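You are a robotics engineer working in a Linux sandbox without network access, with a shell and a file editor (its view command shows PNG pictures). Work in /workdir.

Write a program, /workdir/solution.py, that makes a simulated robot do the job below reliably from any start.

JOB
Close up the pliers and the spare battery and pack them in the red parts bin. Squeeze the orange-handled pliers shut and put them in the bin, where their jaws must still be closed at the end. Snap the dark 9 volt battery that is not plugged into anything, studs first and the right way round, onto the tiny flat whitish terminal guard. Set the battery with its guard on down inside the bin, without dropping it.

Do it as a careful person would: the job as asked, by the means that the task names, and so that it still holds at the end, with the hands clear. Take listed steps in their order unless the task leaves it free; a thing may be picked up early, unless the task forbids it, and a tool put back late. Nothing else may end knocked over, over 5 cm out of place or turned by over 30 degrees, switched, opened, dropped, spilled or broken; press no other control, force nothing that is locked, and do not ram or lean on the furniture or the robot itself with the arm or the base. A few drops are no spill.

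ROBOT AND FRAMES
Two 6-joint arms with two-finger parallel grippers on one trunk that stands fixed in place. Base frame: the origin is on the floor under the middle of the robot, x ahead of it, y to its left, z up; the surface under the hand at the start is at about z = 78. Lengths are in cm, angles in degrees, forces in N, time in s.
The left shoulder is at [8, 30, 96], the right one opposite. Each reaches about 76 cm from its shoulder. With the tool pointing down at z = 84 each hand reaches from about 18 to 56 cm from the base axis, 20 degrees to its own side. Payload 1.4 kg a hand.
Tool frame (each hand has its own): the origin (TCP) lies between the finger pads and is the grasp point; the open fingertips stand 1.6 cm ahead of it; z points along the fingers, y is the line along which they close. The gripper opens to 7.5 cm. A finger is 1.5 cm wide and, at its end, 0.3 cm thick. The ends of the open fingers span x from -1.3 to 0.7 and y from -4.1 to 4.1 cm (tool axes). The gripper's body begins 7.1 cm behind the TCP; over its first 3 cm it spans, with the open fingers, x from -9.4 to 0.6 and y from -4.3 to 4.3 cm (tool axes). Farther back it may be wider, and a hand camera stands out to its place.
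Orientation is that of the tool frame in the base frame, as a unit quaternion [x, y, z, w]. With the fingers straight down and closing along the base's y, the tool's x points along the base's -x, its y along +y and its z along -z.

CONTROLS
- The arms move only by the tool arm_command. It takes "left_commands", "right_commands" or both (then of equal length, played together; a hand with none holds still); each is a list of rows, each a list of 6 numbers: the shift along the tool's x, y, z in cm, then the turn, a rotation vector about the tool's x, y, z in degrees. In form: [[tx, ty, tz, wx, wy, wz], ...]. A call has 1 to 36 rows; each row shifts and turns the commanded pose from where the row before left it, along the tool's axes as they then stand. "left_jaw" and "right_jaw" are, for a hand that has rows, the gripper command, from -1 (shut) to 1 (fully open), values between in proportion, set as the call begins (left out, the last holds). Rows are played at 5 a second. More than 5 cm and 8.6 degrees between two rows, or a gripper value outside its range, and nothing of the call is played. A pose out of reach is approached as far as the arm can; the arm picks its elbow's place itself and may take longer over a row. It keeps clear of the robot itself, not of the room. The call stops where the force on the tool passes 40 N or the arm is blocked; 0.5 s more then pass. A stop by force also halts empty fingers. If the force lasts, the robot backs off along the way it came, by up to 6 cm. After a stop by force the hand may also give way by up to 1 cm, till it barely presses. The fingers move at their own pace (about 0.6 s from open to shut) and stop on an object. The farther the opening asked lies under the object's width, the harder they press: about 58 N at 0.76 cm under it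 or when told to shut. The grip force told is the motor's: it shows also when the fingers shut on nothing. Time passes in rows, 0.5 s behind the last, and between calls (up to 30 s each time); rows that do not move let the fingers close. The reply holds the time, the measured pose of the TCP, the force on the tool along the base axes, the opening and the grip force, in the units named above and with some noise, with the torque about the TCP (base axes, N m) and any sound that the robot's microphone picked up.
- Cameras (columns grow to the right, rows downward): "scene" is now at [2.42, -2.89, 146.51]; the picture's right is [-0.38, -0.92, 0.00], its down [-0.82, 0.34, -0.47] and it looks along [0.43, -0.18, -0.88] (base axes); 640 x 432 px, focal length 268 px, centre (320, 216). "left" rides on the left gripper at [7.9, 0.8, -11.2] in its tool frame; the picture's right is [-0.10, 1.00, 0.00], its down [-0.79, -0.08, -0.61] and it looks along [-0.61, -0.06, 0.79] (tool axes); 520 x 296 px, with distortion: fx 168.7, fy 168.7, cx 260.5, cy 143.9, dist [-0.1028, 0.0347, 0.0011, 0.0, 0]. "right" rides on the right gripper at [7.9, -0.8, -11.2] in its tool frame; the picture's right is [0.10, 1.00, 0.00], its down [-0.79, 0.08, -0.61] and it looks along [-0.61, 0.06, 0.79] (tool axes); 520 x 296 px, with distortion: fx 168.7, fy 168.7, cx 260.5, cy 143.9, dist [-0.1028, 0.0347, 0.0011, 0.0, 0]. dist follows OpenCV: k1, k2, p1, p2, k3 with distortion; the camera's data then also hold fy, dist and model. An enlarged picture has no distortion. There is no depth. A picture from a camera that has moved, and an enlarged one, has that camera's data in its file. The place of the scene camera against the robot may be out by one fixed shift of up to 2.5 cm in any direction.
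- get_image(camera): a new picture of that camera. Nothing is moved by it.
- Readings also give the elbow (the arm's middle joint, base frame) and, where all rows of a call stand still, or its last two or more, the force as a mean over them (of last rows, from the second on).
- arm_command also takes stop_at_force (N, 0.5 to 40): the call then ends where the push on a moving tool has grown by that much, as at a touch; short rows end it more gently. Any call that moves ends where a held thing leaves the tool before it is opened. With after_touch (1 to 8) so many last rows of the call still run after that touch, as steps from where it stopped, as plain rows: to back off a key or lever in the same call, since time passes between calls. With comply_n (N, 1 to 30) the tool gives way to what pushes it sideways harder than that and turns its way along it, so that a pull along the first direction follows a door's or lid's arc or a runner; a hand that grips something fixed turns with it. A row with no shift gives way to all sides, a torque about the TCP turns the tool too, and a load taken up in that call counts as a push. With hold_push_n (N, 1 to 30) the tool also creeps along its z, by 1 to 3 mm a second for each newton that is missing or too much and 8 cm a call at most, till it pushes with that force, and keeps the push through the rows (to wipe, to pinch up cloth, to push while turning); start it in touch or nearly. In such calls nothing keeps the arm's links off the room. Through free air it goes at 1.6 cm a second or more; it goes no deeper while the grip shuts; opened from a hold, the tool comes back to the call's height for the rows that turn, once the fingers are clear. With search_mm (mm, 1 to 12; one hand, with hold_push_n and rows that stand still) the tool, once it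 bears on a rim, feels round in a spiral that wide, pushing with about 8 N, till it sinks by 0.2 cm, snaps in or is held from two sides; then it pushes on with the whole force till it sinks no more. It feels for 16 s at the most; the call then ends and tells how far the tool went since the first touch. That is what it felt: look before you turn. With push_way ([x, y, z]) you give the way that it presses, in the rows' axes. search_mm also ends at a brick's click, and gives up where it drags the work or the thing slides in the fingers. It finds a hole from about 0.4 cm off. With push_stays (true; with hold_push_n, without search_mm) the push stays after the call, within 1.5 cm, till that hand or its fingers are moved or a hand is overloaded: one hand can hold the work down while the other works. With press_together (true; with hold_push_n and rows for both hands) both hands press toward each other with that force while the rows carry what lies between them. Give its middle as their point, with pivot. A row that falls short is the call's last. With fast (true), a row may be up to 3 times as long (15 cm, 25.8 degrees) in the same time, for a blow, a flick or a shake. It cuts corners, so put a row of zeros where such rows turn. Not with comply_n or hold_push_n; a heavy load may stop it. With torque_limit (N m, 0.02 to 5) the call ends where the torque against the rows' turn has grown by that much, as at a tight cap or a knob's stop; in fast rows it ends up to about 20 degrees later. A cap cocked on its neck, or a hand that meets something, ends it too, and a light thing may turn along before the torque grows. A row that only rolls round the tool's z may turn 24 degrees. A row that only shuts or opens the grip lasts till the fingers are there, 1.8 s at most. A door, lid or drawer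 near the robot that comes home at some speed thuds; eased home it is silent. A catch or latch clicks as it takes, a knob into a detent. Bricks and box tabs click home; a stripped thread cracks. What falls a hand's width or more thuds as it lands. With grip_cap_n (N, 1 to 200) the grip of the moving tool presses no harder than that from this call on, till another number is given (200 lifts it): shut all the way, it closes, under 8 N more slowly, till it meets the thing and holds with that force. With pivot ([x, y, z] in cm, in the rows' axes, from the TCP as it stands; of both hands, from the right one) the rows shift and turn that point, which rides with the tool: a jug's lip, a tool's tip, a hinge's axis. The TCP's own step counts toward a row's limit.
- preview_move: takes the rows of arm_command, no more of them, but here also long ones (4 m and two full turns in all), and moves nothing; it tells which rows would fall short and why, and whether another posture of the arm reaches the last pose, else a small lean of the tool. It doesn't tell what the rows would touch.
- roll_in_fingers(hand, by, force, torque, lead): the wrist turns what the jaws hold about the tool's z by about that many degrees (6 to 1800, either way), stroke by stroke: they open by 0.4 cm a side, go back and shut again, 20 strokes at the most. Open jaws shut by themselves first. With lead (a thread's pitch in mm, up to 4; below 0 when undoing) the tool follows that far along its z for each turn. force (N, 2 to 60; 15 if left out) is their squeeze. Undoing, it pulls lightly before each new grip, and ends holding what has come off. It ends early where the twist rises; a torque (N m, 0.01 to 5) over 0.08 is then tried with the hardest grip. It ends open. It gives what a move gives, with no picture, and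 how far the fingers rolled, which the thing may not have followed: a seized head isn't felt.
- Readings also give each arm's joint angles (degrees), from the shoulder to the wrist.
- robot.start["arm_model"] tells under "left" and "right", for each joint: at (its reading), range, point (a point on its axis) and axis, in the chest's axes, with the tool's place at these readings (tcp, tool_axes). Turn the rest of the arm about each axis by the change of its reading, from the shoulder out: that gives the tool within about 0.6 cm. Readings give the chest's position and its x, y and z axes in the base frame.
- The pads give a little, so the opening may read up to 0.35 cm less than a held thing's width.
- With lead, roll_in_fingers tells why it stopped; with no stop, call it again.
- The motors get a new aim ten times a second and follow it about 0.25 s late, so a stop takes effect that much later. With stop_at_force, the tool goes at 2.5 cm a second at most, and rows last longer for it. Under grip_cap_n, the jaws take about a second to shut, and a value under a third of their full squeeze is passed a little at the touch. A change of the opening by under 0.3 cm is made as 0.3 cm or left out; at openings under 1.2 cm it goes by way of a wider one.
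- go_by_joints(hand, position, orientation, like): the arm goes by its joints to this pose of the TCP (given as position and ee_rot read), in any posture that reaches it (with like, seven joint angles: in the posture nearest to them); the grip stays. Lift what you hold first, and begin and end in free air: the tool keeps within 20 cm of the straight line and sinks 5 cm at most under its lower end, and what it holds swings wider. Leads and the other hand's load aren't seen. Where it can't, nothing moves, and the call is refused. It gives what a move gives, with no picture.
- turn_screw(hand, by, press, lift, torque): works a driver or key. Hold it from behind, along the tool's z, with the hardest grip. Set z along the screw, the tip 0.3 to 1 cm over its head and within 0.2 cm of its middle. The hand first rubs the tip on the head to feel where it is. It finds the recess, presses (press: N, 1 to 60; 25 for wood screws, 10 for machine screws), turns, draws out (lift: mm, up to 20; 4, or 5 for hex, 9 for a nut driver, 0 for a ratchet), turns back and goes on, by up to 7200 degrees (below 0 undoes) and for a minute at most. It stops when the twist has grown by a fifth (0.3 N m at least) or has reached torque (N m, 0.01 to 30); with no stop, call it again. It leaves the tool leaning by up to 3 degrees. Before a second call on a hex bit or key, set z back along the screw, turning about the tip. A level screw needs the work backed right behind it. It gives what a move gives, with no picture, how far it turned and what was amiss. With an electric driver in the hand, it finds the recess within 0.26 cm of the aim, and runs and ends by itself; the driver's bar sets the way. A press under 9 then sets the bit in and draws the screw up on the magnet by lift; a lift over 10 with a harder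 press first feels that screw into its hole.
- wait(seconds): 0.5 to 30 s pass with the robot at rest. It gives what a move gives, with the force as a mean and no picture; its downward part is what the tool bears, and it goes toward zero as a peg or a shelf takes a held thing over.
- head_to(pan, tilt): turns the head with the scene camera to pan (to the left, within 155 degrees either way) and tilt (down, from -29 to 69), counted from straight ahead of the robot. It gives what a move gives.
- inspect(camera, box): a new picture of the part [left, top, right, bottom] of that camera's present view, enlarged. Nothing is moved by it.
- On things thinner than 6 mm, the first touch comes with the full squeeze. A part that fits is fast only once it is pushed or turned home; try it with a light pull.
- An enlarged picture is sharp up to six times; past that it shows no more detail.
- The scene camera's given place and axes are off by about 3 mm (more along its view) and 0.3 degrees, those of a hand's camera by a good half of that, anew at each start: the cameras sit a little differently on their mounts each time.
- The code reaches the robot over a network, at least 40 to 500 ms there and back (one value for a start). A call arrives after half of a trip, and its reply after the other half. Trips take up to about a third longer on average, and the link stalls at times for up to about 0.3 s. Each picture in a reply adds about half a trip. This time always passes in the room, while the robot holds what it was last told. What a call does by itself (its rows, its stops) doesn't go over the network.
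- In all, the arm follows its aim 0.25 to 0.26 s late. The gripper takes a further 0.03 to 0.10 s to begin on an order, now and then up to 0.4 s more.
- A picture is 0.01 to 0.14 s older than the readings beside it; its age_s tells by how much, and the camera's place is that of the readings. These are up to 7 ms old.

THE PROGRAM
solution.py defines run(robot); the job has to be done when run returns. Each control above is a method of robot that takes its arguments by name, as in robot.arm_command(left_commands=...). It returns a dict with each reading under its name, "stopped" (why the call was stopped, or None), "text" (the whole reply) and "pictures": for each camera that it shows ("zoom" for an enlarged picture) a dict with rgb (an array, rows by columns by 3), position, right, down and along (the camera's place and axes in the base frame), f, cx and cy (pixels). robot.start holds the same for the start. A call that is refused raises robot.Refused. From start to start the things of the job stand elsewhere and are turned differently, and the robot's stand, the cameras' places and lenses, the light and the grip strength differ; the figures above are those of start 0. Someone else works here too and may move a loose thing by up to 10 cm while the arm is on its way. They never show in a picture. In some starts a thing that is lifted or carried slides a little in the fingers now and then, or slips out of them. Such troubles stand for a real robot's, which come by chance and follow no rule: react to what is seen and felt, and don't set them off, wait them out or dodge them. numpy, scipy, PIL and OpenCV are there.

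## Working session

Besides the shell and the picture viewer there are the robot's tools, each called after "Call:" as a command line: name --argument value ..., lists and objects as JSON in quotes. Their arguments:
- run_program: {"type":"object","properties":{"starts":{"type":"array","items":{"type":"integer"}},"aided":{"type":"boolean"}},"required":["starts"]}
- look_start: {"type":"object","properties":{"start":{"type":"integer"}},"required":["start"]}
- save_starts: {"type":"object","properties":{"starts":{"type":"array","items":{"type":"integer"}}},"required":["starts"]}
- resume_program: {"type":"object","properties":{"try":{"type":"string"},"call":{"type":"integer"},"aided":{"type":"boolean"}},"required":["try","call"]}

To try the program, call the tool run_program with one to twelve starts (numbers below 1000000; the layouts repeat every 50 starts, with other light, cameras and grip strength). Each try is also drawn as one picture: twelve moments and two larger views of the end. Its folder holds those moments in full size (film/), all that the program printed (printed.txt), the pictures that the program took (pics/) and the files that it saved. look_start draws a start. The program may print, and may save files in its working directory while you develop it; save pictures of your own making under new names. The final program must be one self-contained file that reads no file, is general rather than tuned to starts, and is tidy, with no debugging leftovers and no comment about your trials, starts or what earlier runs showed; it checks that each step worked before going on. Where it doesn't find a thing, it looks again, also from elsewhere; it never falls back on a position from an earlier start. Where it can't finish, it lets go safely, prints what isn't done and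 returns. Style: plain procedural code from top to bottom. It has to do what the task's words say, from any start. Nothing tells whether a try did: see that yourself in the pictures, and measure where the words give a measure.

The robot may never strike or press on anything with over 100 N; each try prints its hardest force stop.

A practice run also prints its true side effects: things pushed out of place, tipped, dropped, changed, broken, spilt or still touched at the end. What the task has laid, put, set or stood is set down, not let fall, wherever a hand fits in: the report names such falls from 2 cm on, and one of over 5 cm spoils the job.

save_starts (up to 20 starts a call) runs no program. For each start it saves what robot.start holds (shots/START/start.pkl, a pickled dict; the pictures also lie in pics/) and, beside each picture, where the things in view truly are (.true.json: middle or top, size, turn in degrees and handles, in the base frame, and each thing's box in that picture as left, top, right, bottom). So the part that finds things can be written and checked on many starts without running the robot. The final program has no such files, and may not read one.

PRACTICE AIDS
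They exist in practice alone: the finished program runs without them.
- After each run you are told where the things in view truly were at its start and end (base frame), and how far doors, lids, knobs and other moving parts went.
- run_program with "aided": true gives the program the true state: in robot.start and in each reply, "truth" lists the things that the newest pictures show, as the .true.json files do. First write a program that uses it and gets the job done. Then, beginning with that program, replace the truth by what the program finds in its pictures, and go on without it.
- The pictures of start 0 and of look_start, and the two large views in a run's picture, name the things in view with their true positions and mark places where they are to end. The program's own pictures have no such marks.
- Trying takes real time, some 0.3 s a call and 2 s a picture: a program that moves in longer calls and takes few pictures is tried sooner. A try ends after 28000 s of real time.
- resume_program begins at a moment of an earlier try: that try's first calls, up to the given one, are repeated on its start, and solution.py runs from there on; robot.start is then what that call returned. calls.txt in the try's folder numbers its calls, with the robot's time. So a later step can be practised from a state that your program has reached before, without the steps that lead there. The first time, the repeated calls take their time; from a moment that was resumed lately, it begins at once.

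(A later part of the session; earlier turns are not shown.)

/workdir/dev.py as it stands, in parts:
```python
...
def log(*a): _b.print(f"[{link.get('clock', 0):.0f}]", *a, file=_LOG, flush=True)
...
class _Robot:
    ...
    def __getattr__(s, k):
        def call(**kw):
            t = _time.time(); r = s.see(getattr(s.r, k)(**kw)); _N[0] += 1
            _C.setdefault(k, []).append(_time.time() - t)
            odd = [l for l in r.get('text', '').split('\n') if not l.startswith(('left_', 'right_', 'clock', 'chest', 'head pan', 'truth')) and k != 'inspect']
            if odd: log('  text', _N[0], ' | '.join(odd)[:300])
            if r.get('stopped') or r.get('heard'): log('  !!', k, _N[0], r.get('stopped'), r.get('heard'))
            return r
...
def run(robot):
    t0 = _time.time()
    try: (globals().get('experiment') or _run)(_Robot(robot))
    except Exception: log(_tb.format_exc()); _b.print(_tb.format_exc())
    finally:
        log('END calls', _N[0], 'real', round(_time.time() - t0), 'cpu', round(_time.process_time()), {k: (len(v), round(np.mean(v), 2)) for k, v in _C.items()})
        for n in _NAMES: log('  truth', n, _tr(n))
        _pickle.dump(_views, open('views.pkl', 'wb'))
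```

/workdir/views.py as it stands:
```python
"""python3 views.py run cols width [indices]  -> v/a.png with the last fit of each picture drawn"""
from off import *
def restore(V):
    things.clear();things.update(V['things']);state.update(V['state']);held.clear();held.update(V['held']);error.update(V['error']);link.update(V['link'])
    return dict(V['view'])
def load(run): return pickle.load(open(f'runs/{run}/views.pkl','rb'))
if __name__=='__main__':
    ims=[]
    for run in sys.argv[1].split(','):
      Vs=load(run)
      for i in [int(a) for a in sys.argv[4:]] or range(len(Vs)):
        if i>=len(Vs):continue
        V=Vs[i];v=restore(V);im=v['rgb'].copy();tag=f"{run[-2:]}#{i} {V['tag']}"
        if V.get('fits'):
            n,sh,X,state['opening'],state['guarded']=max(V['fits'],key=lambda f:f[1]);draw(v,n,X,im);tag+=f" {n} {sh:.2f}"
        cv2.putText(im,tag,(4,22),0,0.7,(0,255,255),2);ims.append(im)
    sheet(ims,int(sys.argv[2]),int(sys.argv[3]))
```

```bash
cd /workdir; cat > lg.sh <<'EOF'
#!/bin/bash
# lg.sh run from_time [to_time] [v]
awk -v a=$2 -v b=${3:-9999} '{t=substr($1,2)+0; if (t>=a && t<=b) print}' runs/$1/log.txt | { if [ "$4" = v ]; then cat; else grep -v "fit #\|     c \|lower goal\|sight_bin\|set_gap"; fi; } | sed 's/  */ /g' | cut -c1-${W:-210}
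EOF
chmod +x lg.sh; ./lg.sh 016_start0 80; tail -5 runs/016_start*/log.txt | grep END
```

```text
[80] text 68 right joints allow a turn about the tool's z of: [240.0, -10.0]
[82] text 69 right joints allow a turn about the tool's z of: [240.0, -10.0]
[83] text 70 right joints allow a turn about the tool's z of: [240.0, -10.0]
[84] check_grip -> slid 0.50 gap 6.58 in tool [3.94 0.06 1.12] now [ 31.92 -23.02 81.87] y-53.5 t1.5 TRUE [31.1, -18.9, 82.9] y-54.0 t0 pivot [32.6, -23.1, 82.9] open -0.0
[84] choose -> pliers right width 6.58 grip z [-0.2 -0.02 -0.98] goal [ 49.21 -10.87 78.48] y-90.2 t1.5 final True
[84] route -> right to [49.25 -7.22 84.32] q [ 28. 68. 28. 84. 9. -67.] least 0.26 top 100 call 71
[84] text 72 right joints allow a turn about the tool's z of: [240.0, -10.0]
[88] text 74 right joints allow a turn about the tool's z of: [220.0, -20.0]
[90] text 76 right joints allow a turn about the tool's z of: [210.0, -30.0]
[93] check_grip -> slid 0.42 gap 6.56 in tool [3.8 0.01 1. ] now [ 46.62 -15.76 94.56] y-73.2 t13.3 TRUE [47.4, -11.7, 95.3] y-73.0 t13 pivot [47.5, -16.2, 95.1] open -0.0
[93] route -> right to [49.25 -7.22 84.32] q [ 28. 69. 28. 83. 8. -67.] least 0.35 top 99 call 78
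[93] text 79 right joints allow a turn about the tool's z of: [210.0, -30.0]
[95] text 80 right joints allow a turn about the tool's z of: [210.0, -30.0]
[96] text 81 right joints allow a turn about the tool's z of: [210.0, -30.0]
[97] text 83 right joints allow a turn about the tool's z of: [210.0, -30.0]
[99] text 84 right joints allow a turn about the tool's z of: [210.0, -20.0]
[100] text 85 right joints allow a turn about the tool's z of: [210.0, -20.0]
[101] text 87 right joints allow a turn about the tool's z of: [210.0, -30.0]
[103] text 88 right joints allow a turn about the tool's z of: [210.0, -30.0]
[104] text 89 right joints allow a turn about the tool's z of: [210.0, -30.0]
[105] text 91 right joints allow a turn about the tool's z of: [200.0, -30.0]
[107] text 92 right joints allow a turn about the tool's z of: [200.0, -40.0]
[108] text 93 right joints allow a turn about the tool's z of: [200.0, -40.0]
[109] text 95 right joints allow a turn about the tool's z of: [200.0, -40.0]
[110] text 96 right joints allow a turn about the tool's z of: [200.0, -40.0]
[112] text 97 right joints allow a turn about the tool's z of: [60.0, -40.0]
[113] text 99 right joints allow a turn about the tool's z of: [50.0, -40.0]
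[114] text 100 right joints allow a turn about the tool's z of: [40.0, -40.0]
[116] text 101 right joints allow a turn about the tool's z of: [30.0, -40.0]
[117] text 103 right joints allow a turn about the tool's z of: [20.0, -40.0]
[118] text 104 right joints allow a turn about the tool's z of: [20.0, -50.0]
[120] text 105 right joints allow a turn about the tool's z of: [20.0, -50.0]
[121] text 106 right joints allow a turn about the tool's z of: [10.0, -50.0]
[122] text 107 right joints allow a turn about the tool's z of: [10.0, -50.0]
[123] text 108 right joints allow a turn about the tool's z of: [10.0, -50.0]
[124] check_grip -> slid 0.58 gap 6.53 in tool [3.96 0.04 1.05] now [ 49.18 -11.14 82.58] y-89.4 t2.3 TRUE [51.7, -6.5, 83.1] y-89.0 t4 pivot [50.5, -10.8, 83.3] open -0.0
[124] text 110 right joints allow a turn about the tool's z of: [0.0, -50.0]
[126] text 111 right joints allow a turn about the tool's z of: [0.0, -50.0]
[126] text 112 right joints allow a turn about the tool's z of: [10.0, -50.0]
[127] text 113 right joints allow a turn about the tool's z of: [10.0, -50.0]
[128] text 114 right joints allow a turn about the tool's z of: [10.0, -50.0]
[129] text 115 right joints allow a turn about the tool's z of: [10.0, -50.0]
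[130] text 116 right joints allow a turn about the tool's z of: [20.0, -50.0]
[131] text 117 right joints allow a turn about the tool's z of: [20.0, -50.0]
[132] text 118 right joints allow a turn about the tool's z of: [20.0, -50.0]
[133] text 119 right joints allow a turn about the tool's z of: [20.0, -50.0]
[134] text 120 right joints allow a turn about the tool's z of: [20.0, -50.0]
[135] text 121 right joints allow a turn about the tool's z of: [20.0, -50.0]
[136] text 122 right joints allow a turn about the tool's z of: [20.0, -50.0]
[137] lower -> right height 0.20 off [-0.1 -0.15 0.26] [-0.28 0.37 -0.11] F [-14.8, -6.9, -2.2]
[137] text 123 right joints allow a turn about the tool's z of: [20.0, -50.0]
[139] text 125 right joints allow a turn about the tool's z of: [10.0, -50.0]
[140] text 126 right joints allow a turn about the tool's z of: [10.0, -50.0]
[141] text 127 right joints allow a turn about the tool's z of: [0.0, -50.0]
[143] text 128 right joints allow a turn about the tool's z of: [0.0, -50.0]
[144] look -> right pliers [ 48.91 -10.81 78.4 ] y-89.2 t0.0 err [-1.77 1.22 -0.17] [ 4.77 -2.48 -4.74] TRUE [51.6, -6.5, 79.3] y-90.0 t0 pivot [50.3, -10.8, 79.3] open 0.0
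[144] choose -> battery left width 2.6 grip z [ 0. 0.17 -0.98] goal [34.05 16.03 78.6 ] y137.1 t0.0 final True
[144] route -> right to [ 34.23 -36.78 98.83] q [-25. -1. 105. 63. 33. -66.] least 2.10 top 110 call 129
[144] text 130 right joints allow a turn about the tool's z of: [0.0, -50.0]
[146] text 131 right joints allow a turn about the tool's z of: [0.0, -50.0]
[147] text 132 right joints allow a turn about the tool's z of: [10.0, -50.0]
[148] text 133 right joints allow a turn about the tool's z of: [10.0, -50.0]
[149] text 134 right joints allow a turn about the tool's z of: [10.0, -50.0]
[150] text 135 right joints allow a turn about the tool's z of: [10.0, -50.0]
[151] text 136 right joints allow a turn about the tool's z of: [190.0, -50.0]
[153] text 137 right joints allow a turn about the tool's z of: [190.0, -40.0]
[156] text 138 right joints allow a turn about the tool's z of: [200.0, -40.0]
[158] text 139 right joints allow a turn about the tool's z of: [220.0, -30.0]
[160] text 140 right joints allow a turn about the tool's z of: [200.0, -50.0]
[161] text 141 right joints allow a turn about the tool's z of: [200.0, -50.0]
[162] text 142 left joints allow a turn about the tool's z of: [50.0, -200.0]
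[165] route -> left to [47.02 20.71 86.67] q [-12. 38. 77. 54. -0. -15.] least 2.47 top 98 call 143
[165] text 144 left joints allow a turn about the tool's z of: [100.0, -140.0]
[167] text 145 left joints allow a turn about the tool's z of: [140.0, -100.0]
[169] text 146 left joints allow a turn about the tool's z of: [140.0, -100.0]
[170] look -> left battery [46.88 19.96 78. ] y-89.4 t0.0 err [-0.89 -0.03 0.09] [ 3.23 -0.52 -2.51] TRUE [48.0, 20.0, 80.3] y-90.0 t0
[170] text 149 left joints allow a turn about the tool's z of: [140.0, -100.0]
[172] look -> left battery [47.02 20.2 78. ] y-88.9 t0.0 err [-0.89 -0.04 0.18] [ 3.28 -0.49 -2.51] TRUE [48.0, 20.0, 80.3] y-90.0 t0
[172] text 151 left joints allow a turn about the tool's z of: [140.0, -100.0]
[173] text 152 left joints allow a turn about the tool's z of: [140.0, -100.0]
[174] text 153 left joints allow a turn about the tool's z of: [140.0, -100.0]
[175] text 154 left joints allow a turn about the tool's z of: [140.0, -100.0]
[176] text 155 left joints allow a turn about the tool's z of: [140.0, -100.0]
[177] text 156 left joints allow a turn about the tool's z of: [140.0, -100.0]
[178] text 157 left joints allow a turn about the tool's z of: [140.0, -100.0]
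[179] text 158 left joints allow a turn about the tool's z of: [140.0, -100.0]
[180] lower -> left height -0.04 off [-0.09 0.01 -0.04] [ 0.1 -0.04 -0.16] F [0.3, 0.9, 1.6]
[180] text 159 left joints allow a turn about the tool's z of: [140.0, -100.0]
[183] text 161 left joints allow a turn about the tool's z of: [140.0, -100.0]
[184] text 162 left joints allow a turn about the tool's z of: [140.0, -100.0]
[185] text 163 left joints allow a turn about the tool's z of: [140.0, -100.0]
[186] text 164 left joints allow a turn about the tool's z of: [140.0, -100.0]
[187] check_grip -> slid 0.07 gap 2.53 in tool [ 0.52 -0.01 4.57] now [47.11 20.16 82.22] y-89.3 t0.7 TRUE [48.0, 20.1, 84.5] y-90.0 t0
[187] choose -> battery left width 2.53 grip z [-0.01 0.19 -0.98] goal [34.05 16.03 78.6 ] y137.1 t0.0 final True
[187] route -> left to [ 34. -15.63 97.71] q [-43. 29. 110. -31. -36. -78.] least 3.12 top 102 call 165
[187] text 166 left joints allow a turn about the tool's z of: [140.0, -100.0]
[190] text 167 left joints allow a turn about the tool's z of: [160.0, -80.0]
[192] text 168 left joints allow a turn about the tool's z of: [180.0, -50.0]
[194] text 169 left joints allow a turn about the tool's z of: [200.0, -30.0]
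[196] text 170 left joints allow a turn about the tool's z of: [200.0, -30.0]
[197] check_grip -> slid 0.17 gap 2.53 in tool [ 0.46 -0. 4.66] now [ 33.81 -20.1 96.02] y-86.9 t72.5 TRUE [35.6, -18.6, 96.1] y-94.0 t74
[197] choose -> battery left width 2.53 grip z [-0.01 0.2 -0.98] goal [34.05 16.03 78.6 ] y137.1 t0.0 final True
[197] route -> left to [34.34 16.41 87.25] q [-25. 14. 113. 55. -14. 106.] least 2.80 top 109 call 172
[197] text 173 left joints allow a turn about the tool's z of: [190.0, -40.0]
[200] text 174 left joints allow a turn about the tool's z of: [150.0, -80.0]
[202] text 175 left joints allow a turn about the tool's z of: [110.0, -130.0]
[204] text 176 left joints allow a turn about the tool's z of: [60.0, -180.0]
[207] text 177 left joints allow a turn about the tool's z of: [20.0, -220.0]
[209] text 178 left joints allow a turn about the tool's z of: [10.0, -230.0]
[211] text 179 left joints allow a turn about the tool's z of: [10.0, -230.0]
[212] check_grip -> slid 0.10 gap 2.53 in tool [0.49 0.02 4.63] now [34.05 16.09 82.54] y136.8 t0.9 TRUE [35.6, 16.0, 85.0] y136.0 t2
[212] look -> left guard [33.86 15.02 78. ] y138.5 t0.0 err [-0.61 -0.83 0.18] [ 3.9 -2.03 -3.12] TRUE [35.0, 15.4, 78.3] y137.0 t0
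[212] text 183 left joints allow a turn about the tool's z of: [10.0, -230.0]
[214] text 184 left joints allow a turn about the tool's z of: [10.0, -230.0]
[215] text 185 left joints allow a turn about the tool's z of: [10.0, -230.0]
[216] text 186 left joints allow a turn about the tool's z of: [10.0, -230.0]
[217] look -> left guard [33.96 15.1 78. ] y138.6 t0.0 err [-0.61 -0.83 -0.09] [ 3.89 -2.05 -3.11] TRUE [35.0, 15.4, 78.3] y137.0 t0
[217] check_grip -> slid 0.41 gap 2.53 in tool [ 0.23 -0.03 4.48] now [33.61 14.85 80.32] y138.2 t6.6 TRUE [35.0, 15.5, 82.9] y138.0 t1
[217] text 189 left joints allow a turn about the tool's z of: [10.0, -230.0]
[218] text 190 left joints allow a turn about the tool's z of: [10.0, -230.0]
[219] look -> left guard [33.83 14.95 78. ] y138.2 t0.0 err [-0.61 -0.83 0.15] [ 3.89 -2.05 -3.11] TRUE [35.0, 15.4, 78.3] y137.0 t0
[219] check_grip -> slid 0.13 gap 2.53 in tool [ 0.11 -0.01 4.54] now [33.96 14.9 79.53] y138.3 t1.2 TRUE [35.3, 15.6, 82.0] y138.0 t6
[219] text 193 left joints allow a turn about the tool's z of: [10.0, -230.0]
[221] text 194 left joints allow a turn about the tool's z of: [10.0, -230.0]
[222] text 195 left joints allow a turn about the tool's z of: [10.0, -230.0]
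[223] text 196 left joints allow a turn about the tool's z of: [10.0, -230.0]
[224] text 197 left joints allow a turn about the tool's z of: [10.0, -230.0]
[225] text 198 left joints allow a turn about the tool's z of: [10.0, -230.0]
[226] text 199 left joints allow a turn about the tool's z of: [10.0, -230.0]
[227] text 200 left joints allow a turn about the tool's z of: [10.0, -230.0]
[228] text 201 left joints allow a turn about the tool's z of: [10.0, -230.0]
[229] text 202 left joints allow a turn about the tool's z of: [10.0, -230.0]
[230] text 203 left joints allow a turn about the tool's z of: [10.0, -230.0]
[230] lower -> left height -0.27 off [-0.01 0.02 -0.22] [ 0.17 -0.06 -0.04] F [-0.9, -0.4, 5.2]
[230] press goal [33.89 15.09 83.13]
[230] text 205 left joints allow a turn about the tool's z of: [10.0, -230.0]
[232] text 206 left joints allow a turn about the tool's z of: [10.0, -230.0]
[233] text 207 left joints allow a turn about the tool's z of: [10.0, -230.0]
[234] text 208 left joints allow a turn about the tool's z of: [10.0, -230.0]
[235] text 209 left joints allow a turn about the tool's z of: [10.0, -230.0]
[236] text 210 left joints allow a turn about the tool's z of: [10.0, -230.0]
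[236] text 211 left joints allow a turn about the tool's z of: [10.0, -230.0]
[237] text 212 left joints allow a turn about the tool's z of: [10.0, -230.0]
[238] text 213 left joints allow a turn about the tool's z of: [10.0, -230.0]
[239] text 214 left joints allow a turn about the tool's z of: [10.0, -230.0]
[240] text 215 left joints allow a turn about the tool's z of: [10.0, -230.0]
[241] text 216 left joints allow a turn about the tool's z of: [10.0, -230.0]
[242] text 217 left joints allow a turn about the tool's z of: [10.0, -230.0]
[243] text 218 left joints allow a turn about the tool's z of: [10.0, -230.0]
[244] text 219 left joints allow a turn about the tool's z of: [10.0, -230.0]
[245] text 220 left joints allow a turn about the tool's z of: [10.0, -230.0]
[246] text 221 left joints allow a turn about the tool's z of: [10.0, -230.0]
[247] text 222 left joints allow a turn about the tool's z of: [10.0, -230.0]
[248] text 223 left joints allow a turn about the tool's z of: [10.0, -230.0]
[249] text 224 left joints allow a turn about the tool's z of: [10.0, -230.0]
[250] text 225 left joints allow a turn about the tool's z of: [10.0, -230.0]
[251] text 226 left joints allow a turn about the tool's z of: [10.0, -230.0]
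[252] text 227 left joints allow a turn about the tool's z of: [10.0, -230.0]
[252] text 228 left joints allow a turn about the tool's z of: [10.0, -230.0]
[253] text 230 left joints allow a turn about the tool's z of: [10.0, -230.0]
[255] text 231 left joints allow a turn about the tool's z of: [10.0, -230.0]
[256] text 232 left joints allow a turn about the tool's z of: [10.0, -230.0]
[257] text 233 left joints allow a turn about the tool's z of: [10.0, -230.0]
[258] check_grip -> slid 4.03 gap 2.53 in tool [-3.42 -0.01 4.7 ] now [31.65 12.08 82.41] y138.0 t39.5 TRUE [35.2, 15.4, 84.8] y138.0 t7
[258] choose -> battery left width 2.53 grip z [-0.01 -0.59 -0.81] goal [27. 6. 78.4] y120.0 t0.0 final False
[258] route -> left to [26.96 6.05 88.21] q [-70. 20. 117. 49. 32. 74.] least 4.31 top 91 call 234
[258] text 235 left joints allow a turn about the tool's z of: [30.0, -210.0]
[265] text 236 left joints allow a turn about the tool's z of: [40.0, -200.0]
[267] check_grip -> slid 0.05 gap 2.53 in tool [-3.4 -0.01 4.65] now [27.01 6.04 82.28] y120.3 t0.9 TRUE [29.5, 6.5, 87.0] y120.0 t46
[267] text 238 left joints allow a turn about the tool's z of: [40.0, -200.0]
[268] text 239 left joints allow a turn about the tool's z of: [40.0, -200.0]
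[269] text 240 left joints allow a turn about the tool's z of: [40.0, -200.0]
[270] text 241 left joints allow a turn about the tool's z of: [40.0, -200.0]
[271] text 242 left joints allow a turn about the tool's z of: [40.0, -200.0]
[272] text 243 left joints allow a turn about the tool's z of: [40.0, -200.0]
[273] text 244 left joints allow a turn about the tool's z of: [40.0, -200.0]
[274] text 245 left joints allow a turn about the tool's z of: [0.0, -200.0]
[275] text 246 left hand out of reach, approached as far as the arm can: row 1 (row 1: the arm would meet the robot's body; short by 0.6 cm and 0.0 degrees) | left joints allow a turn about the tool's z of: [0.
[276] text 247 left hand out of reach, approached as far as the arm can: row 1 (row 1: the arm would meet the robot's body; short by 0.6 cm and 0.0 degrees) | left joints allow a turn about the tool's z of: [0.
[277] text 248 left joints allow a turn about the tool's z of: [40.0, -200.0]
[278] lower -> left height 2.16 off [-0.04 0.26 2.42] [ 0.76 0.41 -0.04] F [-1.5, -2.6, -2.1]
[278] text 249 left joints allow a turn about the tool's z of: [40.0, -200.0]
[279] text 250 left joints allow a turn about the tool's z of: [40.0, -200.0]
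[280] text 251 left joints allow a turn about the tool's z of: [40.0, -200.0]
[281] text 252 left joints allow a turn about the tool's z of: [40.0, -200.0]
[282] PRINT Trouble: the battery did not come down where it should.
[282] route -> left to [35.39 37.17 99.15] q [ 25. -1. 105. 63. -33. 66.] least 6.00 top 99 call 252
[282] text 253 left joints allow a turn about the tool's z of: [40.0, -200.0]
[284] text 254 left joints allow a turn about the tool's z of: [40.0, -200.0]
[286] text 255 left joints allow a turn about the tool's z of: [50.0, -200.0]
[288] text 256 left joints allow a turn about the tool's z of: [50.0, -200.0]
[290] find -> bin [49.27 -5.66 78. ] y-0.4 t0.0 open 0 head -0.58 TRUE [50.1, -6.3, 84.3] y-1.0 t0
[290] choose -> battery left width 2.53 grip z [-0.01 -0.59 -0.81] goal [27. 6. 78.4] y-30.0 t0.0 final False
[290] route -> left to [27.05 5.97 88.16] q [-25. 21. 119. 41. -39. -86.] least 4.50 top 99 call 261
[290] text 262 left joints allow a turn about the tool's z of: [90.0, -150.0]
[300] text 263 left joints allow a turn about the tool's z of: [140.0, -100.0]
[302] text 264 left joints allow a turn about the tool's z of: [190.0, -60.0]
[304] text 265 left joints allow a turn about the tool's z of: [220.0, -30.0]
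[306] check_grip -> slid 0.06 gap 2.53 in tool [-3.35 -0.01 4.66] now [27.04 5.67 82.54] y-30.2 t0.5 TRUE [28.0, 2.6, 85.7] y-31.0 t46
[306] text 267 left joints allow a turn about the tool's z of: [210.0, -30.0]
[307] text 268 left joints allow a turn about the tool's z of: [210.0, -30.0]
[308] text 269 left joints allow a turn about the tool's z of: [210.0, -30.0]
[309] text 270 left joints allow a turn about the tool's z of: [210.0, -30.0]
[310] text 271 left joints allow a turn about the tool's z of: [210.0, -30.0]
[311] text 272 left joints allow a turn about the tool's z of: [210.0, -30.0]
[312] text 273 left joints allow a turn about the tool's z of: [210.0, -30.0]
[313] text 274 left joints allow a turn about the tool's z of: [210.0, -30.0]
[314] text 275 left joints allow a turn about the tool's z of: [210.0, -30.0]
[314] text 276 left joints allow a turn about the tool's z of: [210.0, -30.0]
[315] text 277 left joints allow a turn about the tool's z of: [210.0, -30.0]
[316] text 278 left joints allow a turn about the tool's z of: [210.0, -30.0]
[317] text 279 left joints allow a turn about the tool's z of: [210.0, -30.0]
[318] text 280 left joints allow a turn about the tool's z of: [210.0, -30.0]
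[319] text 281 left joints allow a turn about the tool's z of: [210.0, -30.0]
[320] text 282 left joints allow a turn about the tool's z of: [210.0, -30.0]
[321] text 283 left joints allow a turn about the tool's z of: [210.0, -30.0]
[322] text 284 left joints allow a turn about the tool's z of: [210.0, -30.0]
[323] lower -> left height -1.15 off [ 0.02 0. -1.15] [-0.04 -0.08 -0.17] F [-0.3, 0.4, 2.2]
[323] text 285 left joints allow a turn about the tool's z of: [210.0, -30.0]
[324] text 286 left joints allow a turn about the tool's z of: [210.0, -30.0]
[325] text 287 left joints allow a turn about the tool's z of: [210.0, -30.0]
[326] text 288 left joints allow a turn about the tool's z of: [210.0, -30.0]
[327] PRINT Trouble: the battery did not come down where it should.
[327] route -> left to [34.49 39.65 98.99] q [ 25. -1. 105. 63. -33. 66.] least 3.31 top 99 call 288
[327] text 289 left joints allow a turn about the tool's z of: [170.0, -70.0]
[329] text 290 left joints allow a turn about the tool's z of: [130.0, -120.0]
[332] text 291 left joints allow a turn about the tool's z of: [80.0, -170.0]
[334] text 292 left joints allow a turn about the tool's z of: [50.0, -200.0]
[335] PRINT Not done: the battery is not packed.
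[335] END calls 292 real 586 cpu 24 {'head_to': (1, np.float64(1.29)), 'get_image': (1, np.float64(0.79)), 'arm_command': (231, np.float64(2.13)), 'inspect': (51, np.float64(1.01)), 'wait': (8, np.float64(1.97)
[335] truth bin [50.1, -6.3, 84.3] y-1.0 t0
[335] truth battery [36.4, 37.3, 96.8] y-138.0 t22
[335] truth guard [35.0, 15.3, 78.3] y136.0 t0
[335] truth pliers [51.6, -6.5, 79.3] y-90.0 t0 pivot [50.3, -10.8, 79.3] open 0.0tail: option used in invalid context -- 5
```

```bash
cd /workdir && python3 - <<'EOF'
s=open('dev.py').read()
s=s.replace("if not l.startswith(('left_', 'right_', 'clock', 'chest', 'head pan', 'truth')) and k != 'inspect']","if not l.startswith(('left_', 'right_', 'clock', 'chest', 'head pan', 'truth')) and 'joints allow' not in l and k != 'inspect']")
s=s.replace("{k: (len(v), round(np.mean(v), 2)) for k, v in _C.items()}","{k: (len(v), round(float(np.mean(v)), 2)) for k, v in _C.items()}")
open('dev.py','w').write(s)
EOF
sed -i 's/^awk -v/grep -v "text [0-9]* [a-z]* joints allow" runs\/$1\/log.txt | awk -v/; s/ runs\/$1\/log.txt | { if/ | { if/' lg.sh; cat lg.sh; ./lg.sh 016_start0 197 258 v | cut -c1-150
```

```text
#!/bin/bash
# lg.sh run from_time [to_time] [v]
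grep -v "text [0-9]* [a-z]* joints allow" runs/$1/log.txt | awk -v a=$2 -v b=${3:-9999} '{t=substr($1,2)+0; if (t>=a && t<=b) print}' | { if [ "$4" = v ]; then cat; else grep -v "fit #\|     c \|lower goal\|sight_bin\|set_gap"; fi; } | sed 's/  */ /g' | cut -c1-${W:-210}
[197] fit #32 left battery 0.77 moved [ 0.07 -0.07 -0.04] [ 0.01 0.25 -0.78]
[197] check_grip -> slid 0.17 gap 2.53 in tool [ 0.46 -0. 4.66] now [ 33.81 -20.1 96.02] y-86.9 t72.5 TRUE [35.6, -18.6, 96.1] y-94.0 t74
[197] choose -> battery left width 2.53 grip z [-0.01 0.2 -0.98] goal [34.05 16.03 78.6 ] y137.1 t0.0 final True
[197] route -> left to [34.34 16.41 87.25] q [-25. 14. 113. 55. -14. 106.] least 2.80 top 109 call 172
[212] fit #34 left battery 0.83 moved [0.04 0.02 0.02] [-0.7 0.37 -0.06]
[212] check_grip -> slid 0.10 gap 2.53 in tool [0.49 0.02 4.63] now [34.05 16.09 82.54] y136.8 t0.9 TRUE [35.6, 16.0, 85.0] y136.0 t2
[212] fit #35 left bin 0.87 moved [ 0.1 -0.28 -0.27] [-0.59 1.55 2.14]
[212] fit #35 left bin 0.87 moved [-0. 0. 0.] [-0. -0. -0.]
[212] sight_bin -> left True err [-0.61 -0.84 0.3 ] [ 3.92 -2.03 -3.12]
[212] fit #36 left guard 0.95 moved [-0.01 0.06 0.12] [0.03 0. 6.35]
[212] look -> left guard [33.86 15.02 78. ] y138.5 t0.0 err [-0.61 -0.83 0.18] [ 3.9 -2.03 -3.12] TRUE [35.0, 15.4, 78.3] y137.0 t0
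[217] fit #37 left guard 0.94 moved [0.1 0.08 0.27] [0.01 0.02 0.17]
[217] look -> left guard [33.96 15.1 78. ] y138.6 t0.0 err [-0.61 -0.83 -0.09] [ 3.89 -2.05 -3.11] TRUE [35.0, 15.4, 78.3] y137.0 t0
[217] fit #38 left battery 0.96 moved [-0.19 -0.14 0.19] [-4.51 4.7 -0.37]
[217] check_grip -> slid 0.41 gap 2.53 in tool [ 0.23 -0.03 4.48] now [33.61 14.85 80.32] y138.2 t6.6 TRUE [35.0, 15.5, 82.9] y138.0 t1
[219] fit #39 left guard 0.98 moved [-0.05 -0.07 -0.24] [ 0. 0. -0.47]
[219] look -> left guard [33.83 14.95 78. ] y138.2 t0.0 err [-0.61 -0.83 0.15] [ 3.89 -2.05 -3.11] TRUE [35.0, 15.4, 78.3] y137.0 t0
[219] fit #40 left battery 1.00 moved [-0.06 -0.11 -0.04] [-0.94 0.62 -0.03]
[219] check_grip -> slid 0.13 gap 2.53 in tool [ 0.11 -0.01 4.54] now [33.96 14.9 79.53] y138.3 t1.2 TRUE [35.3, 15.6, 82.0] y138.0 t6
[219] lower goal [33.89 15.09 83.13]
[221] c [33.85 15.13 83.82] r [-0.13 0.06 0.12] F [2.2, -0.8, -0.8] gap 2.53 strain [ 0.13 -0.08 0.28] el 119.3
[222] c [33.86 15.11 83.74] r [-0.04 -0.15 -0.04] F [1.0, -0.6, -0.6] gap 2.53 strain [ 0.15 -0.1 0.07] el 119.5
[223] c [33.87 15.07 83.64] r [-0.04 -0.15 -0.04] F [-1.0, 0.5, 0.2] gap 2.53 strain [ 0.17 -0.08 -0.13] el 119.5
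[224] c [34.01 15.02 83.47] r [-0.26 -0.23 0.01] F [-3.0, 1.9, 1.0] gap 2.53 strain [ 0.05 -0.01 -0.25] el 119.5
[225] c [34.03 15.03 83.32] r [-0.17 -0.45 0.01] F [-1.1, 1.0, 2.1] gap 2.53 strain [-0.09 0.05 -0.4 ] el 119.8
[226] c [33.89 15.09 82.97] r [ 0.23 0.09 -0.04] F [-0.9, 1.1, 1.1] gap 2.53 strain [-0.1 0.05 -0.35] el 120.0
[227] c [33.88 15.06 82.92] r [ 0.23 0.09 -0.04] F [1.2, 1.0, 3.0] gap 2.53 strain [-0.09 0.08 -0.6 ] el 120.0
[228] c [33.88 15.1 82.89] r [ 0.16 -0.06 0.12] F [1.3, -0.3, 6.9] gap 2.53 strain [-0.08 0.06 -0.85] el 120.1
[229] c [33.88 15.1 82.87] r [ 0.16 -0.06 0.12] F [0.9, -1.0, 9.6] gap 2.53 strain [-0.07 0.04 -1.12] el 120.1
[230] c [33.91 15.16 82.86] r [ 0.16 -0.06 0.12] F [-2.2, 0.1, 10.5] gap 2.53 strain [-0.09 -0.03 -1.4 ] el 120.2
[230] c [33.88 15.11 82.91] r [ 0.17 -0.06 -0.04] F [-0.9, -0.4, 5.2] gap 2.53 strain [-0.08 -0.06 -0.7 ] el 120.1
[230] lower -> left height -0.27 off [-0.01 0.02 -0.22] [ 0.17 -0.06 -0.04] F [-0.9, -0.4, 5.2]
[230] press goal [33.89 15.09 83.13]
[232] c [33.91 15.15 82.89] r [ 0.02 0. -0.04] F [-1.3, -0.1, 6.7] gap 2.53 strain [-0.11 -0.12 -1.01] el 120.1
[233] c [33.87 15.08 82.85] r [ 0.02 0. -0.14] F [-2.0, 1.0, 10.1] gap 2.53 strain [-0.09 -0.12 -1.26] el 120.1
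[234] c [33.89 15.13 82.84] r [0.01 0. 0.12] F [-1.3, -0.5, 12.6] gap 2.53 strain [-0.09 -0.16 -1.54] el 120.2
[235] c [33.92 15.13 82.85] r [0.01 0. 0.12] F [-1.8, 0.3, 13.2] gap 2.53 strain [-0.12 -0.21 -1.83] el 120.2
[236] c [33.89 15.08 82.82] r [0.01 0. 0.12] F [-2.5, 1.7, 15.5] gap 2.53 strain [-0.12 -0.2 -2.09] el 120.2
[236] c [33.92 15.13 82.81] r [0.01 0. 0.12] F [-3.8, 0.2, 19.9] gap 2.53 strain [-0.16 -0.25 -2.36] el 120.2
[237] c [33.86 15.07 82.78] r [ 0.16 -0.06 0.12] F [-4.6, 2.3, 19.5] gap 2.53 strain [-0.13 -0.24 -2.62] el 120.2
[238] c [33.92 15.12 82.75] r [ 0.27 -0.01 0.12] F [-6.4, 1.0, 22.1] gap 2.53 strain [-0.17 -0.28 -2.88] el 120.1
[239] c [33.91 15.11 82.74] r [ 0.27 -0.01 0.12] F [-4.2, 1.4, 23.8] gap 2.53 strain [-0.19 -0.31 -3.15] el 120.1
[240] c [33.91 15.11 82.72] r [ 0.27 -0.01 0.12] F [-4.7, 1.1, 26.1] gap 2.53 strain [-0.21 -0.34 -3.42] el 120.2
[241] c [33.89 15.08 82.7 ] r [ 0.42 -0.08 0.12] F [-4.9, 2.7, 27.1] gap 2.53 strain [-0.21 -0.34 -3.68] el 120.2
[242] c [33.88 15.14 82.64] r [ 0.31 -0.12 0.12] F [-4.7, 1.4, 28.0] gap 2.53 strain [-0.21 -0.41 -3.91] el 120.4
[243] c [33.8 15.22 82.39] r [0.59 0.12 0.07] F [-6.7, 0.4, 29.3] gap 2.53 strain [-0.13 -0.56 -3.95] el 120.4
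[244] c [33.79 15.2 82.36] r [0.59 0.12 0.07] F [-7.0, 2.9, 32.0] gap 2.53 strain [-0.04 -0.68 -4.2 ] el 120.4
[245] c [33.8 15.2 82.35] r [0.59 0.12 0.07] F [-9.0, 2.0, 33.5] gap 2.53 strain [ 0.05 -0.82 -4.47] el 120.4
[246] c [33.8 15.21 82.37] r [ 0.54 0.23 -0.14] F [-8.9, 1.3, 29.5] gap 2.53 strain [ 0.14 -0.92 -3.97] el 120.4
[247] c [33.91 15.13 82.65] r [ 0.17 -0.06 -0.14] F [-7.1, 1.4, 26.4] gap 2.53 strain [ 0.13 -0.93 -3.76] el 120.3
[248] c [33.98 15.14 82.72] r [-0.35 -0.02 0.01] F [-4.5, 1.4, 25.6] gap 2.53 strain [ 0.04 -0.95 -3.33] el 120.4
[249] c [34.04 15.1 82.77] r [-0.41 -0.17 -0.14] F [-4.7, 1.8, 21.0] gap 2.53 strain [-0.11 -0.93 -2.9 ] el 120.4
[250] c [34.1 15.05 82.79] r [-0.57 -0.37 -0.15] F [-2.1, 0.3, 16.5] gap 2.53 strain [-0.32 -0.85 -2.45] el 120.4
[251] c [34.15 15.02 82.82] r [-0.68 -0.41 0.01] F [-0.3, -0.3, 14.0] gap 2.53 strain [-0.58 -0.75 -2.01] el 120.4
[252] c [34.09 14.89 82.86] r [-0.63 -0.52 -0.4 ] F [-0.4, 1.7, 10.5] gap 2.53 strain [-0.78 -0.53 -1.58] el 120.4
[252] c [34.09 14.89 82.89] r [-0.7 -0.66 -0.51] F [-0.1, 0.4, 5.9] gap 2.53 strain [-0.97 -0.31 -1.15] el 120.5
[253] c [34.06 14.93 82.89] r [-0.59 -0.62 -0.25] F [0.4, 0.7, 1.8] gap 2.53 strain [-1.14 -0.14 -0.69] el 120.4
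[258] fit #43 left battery 0.63 moved [0.05 0.1 0.05] [ 1.46 -0.2 -0.5 ]
[258] fit #43 left battery 0.78 moved [ 0.04 0.03 -0.09] [ 0.72 -0.27 0.4 ]
[258] check_grip -> slid 4.03 gap 2.53 in tool [-3.42 -0.01 4.7 ] now [31.65 12.08 82.41] y138.0 t39.5 TRUE [35.2, 15.4, 84.8] y138.0 t7
[258] choose -> battery left width 2.53 grip z [-0.01 -0.59 -0.81] goal [27. 6. 78.4] y120.0 t0.0 final False
[258] route -> left to [26.96 6.05 88.21] q [-70. 20. 117. 49. 32. 74.] least 4.31 top 91 call 234
```

```bash
cd /workdir && python3 views.py 016_start0 4 480 29 30 31 32 33 34 36 37 38 39 40 41 42 43 44 45
```

```text
(no output)
```

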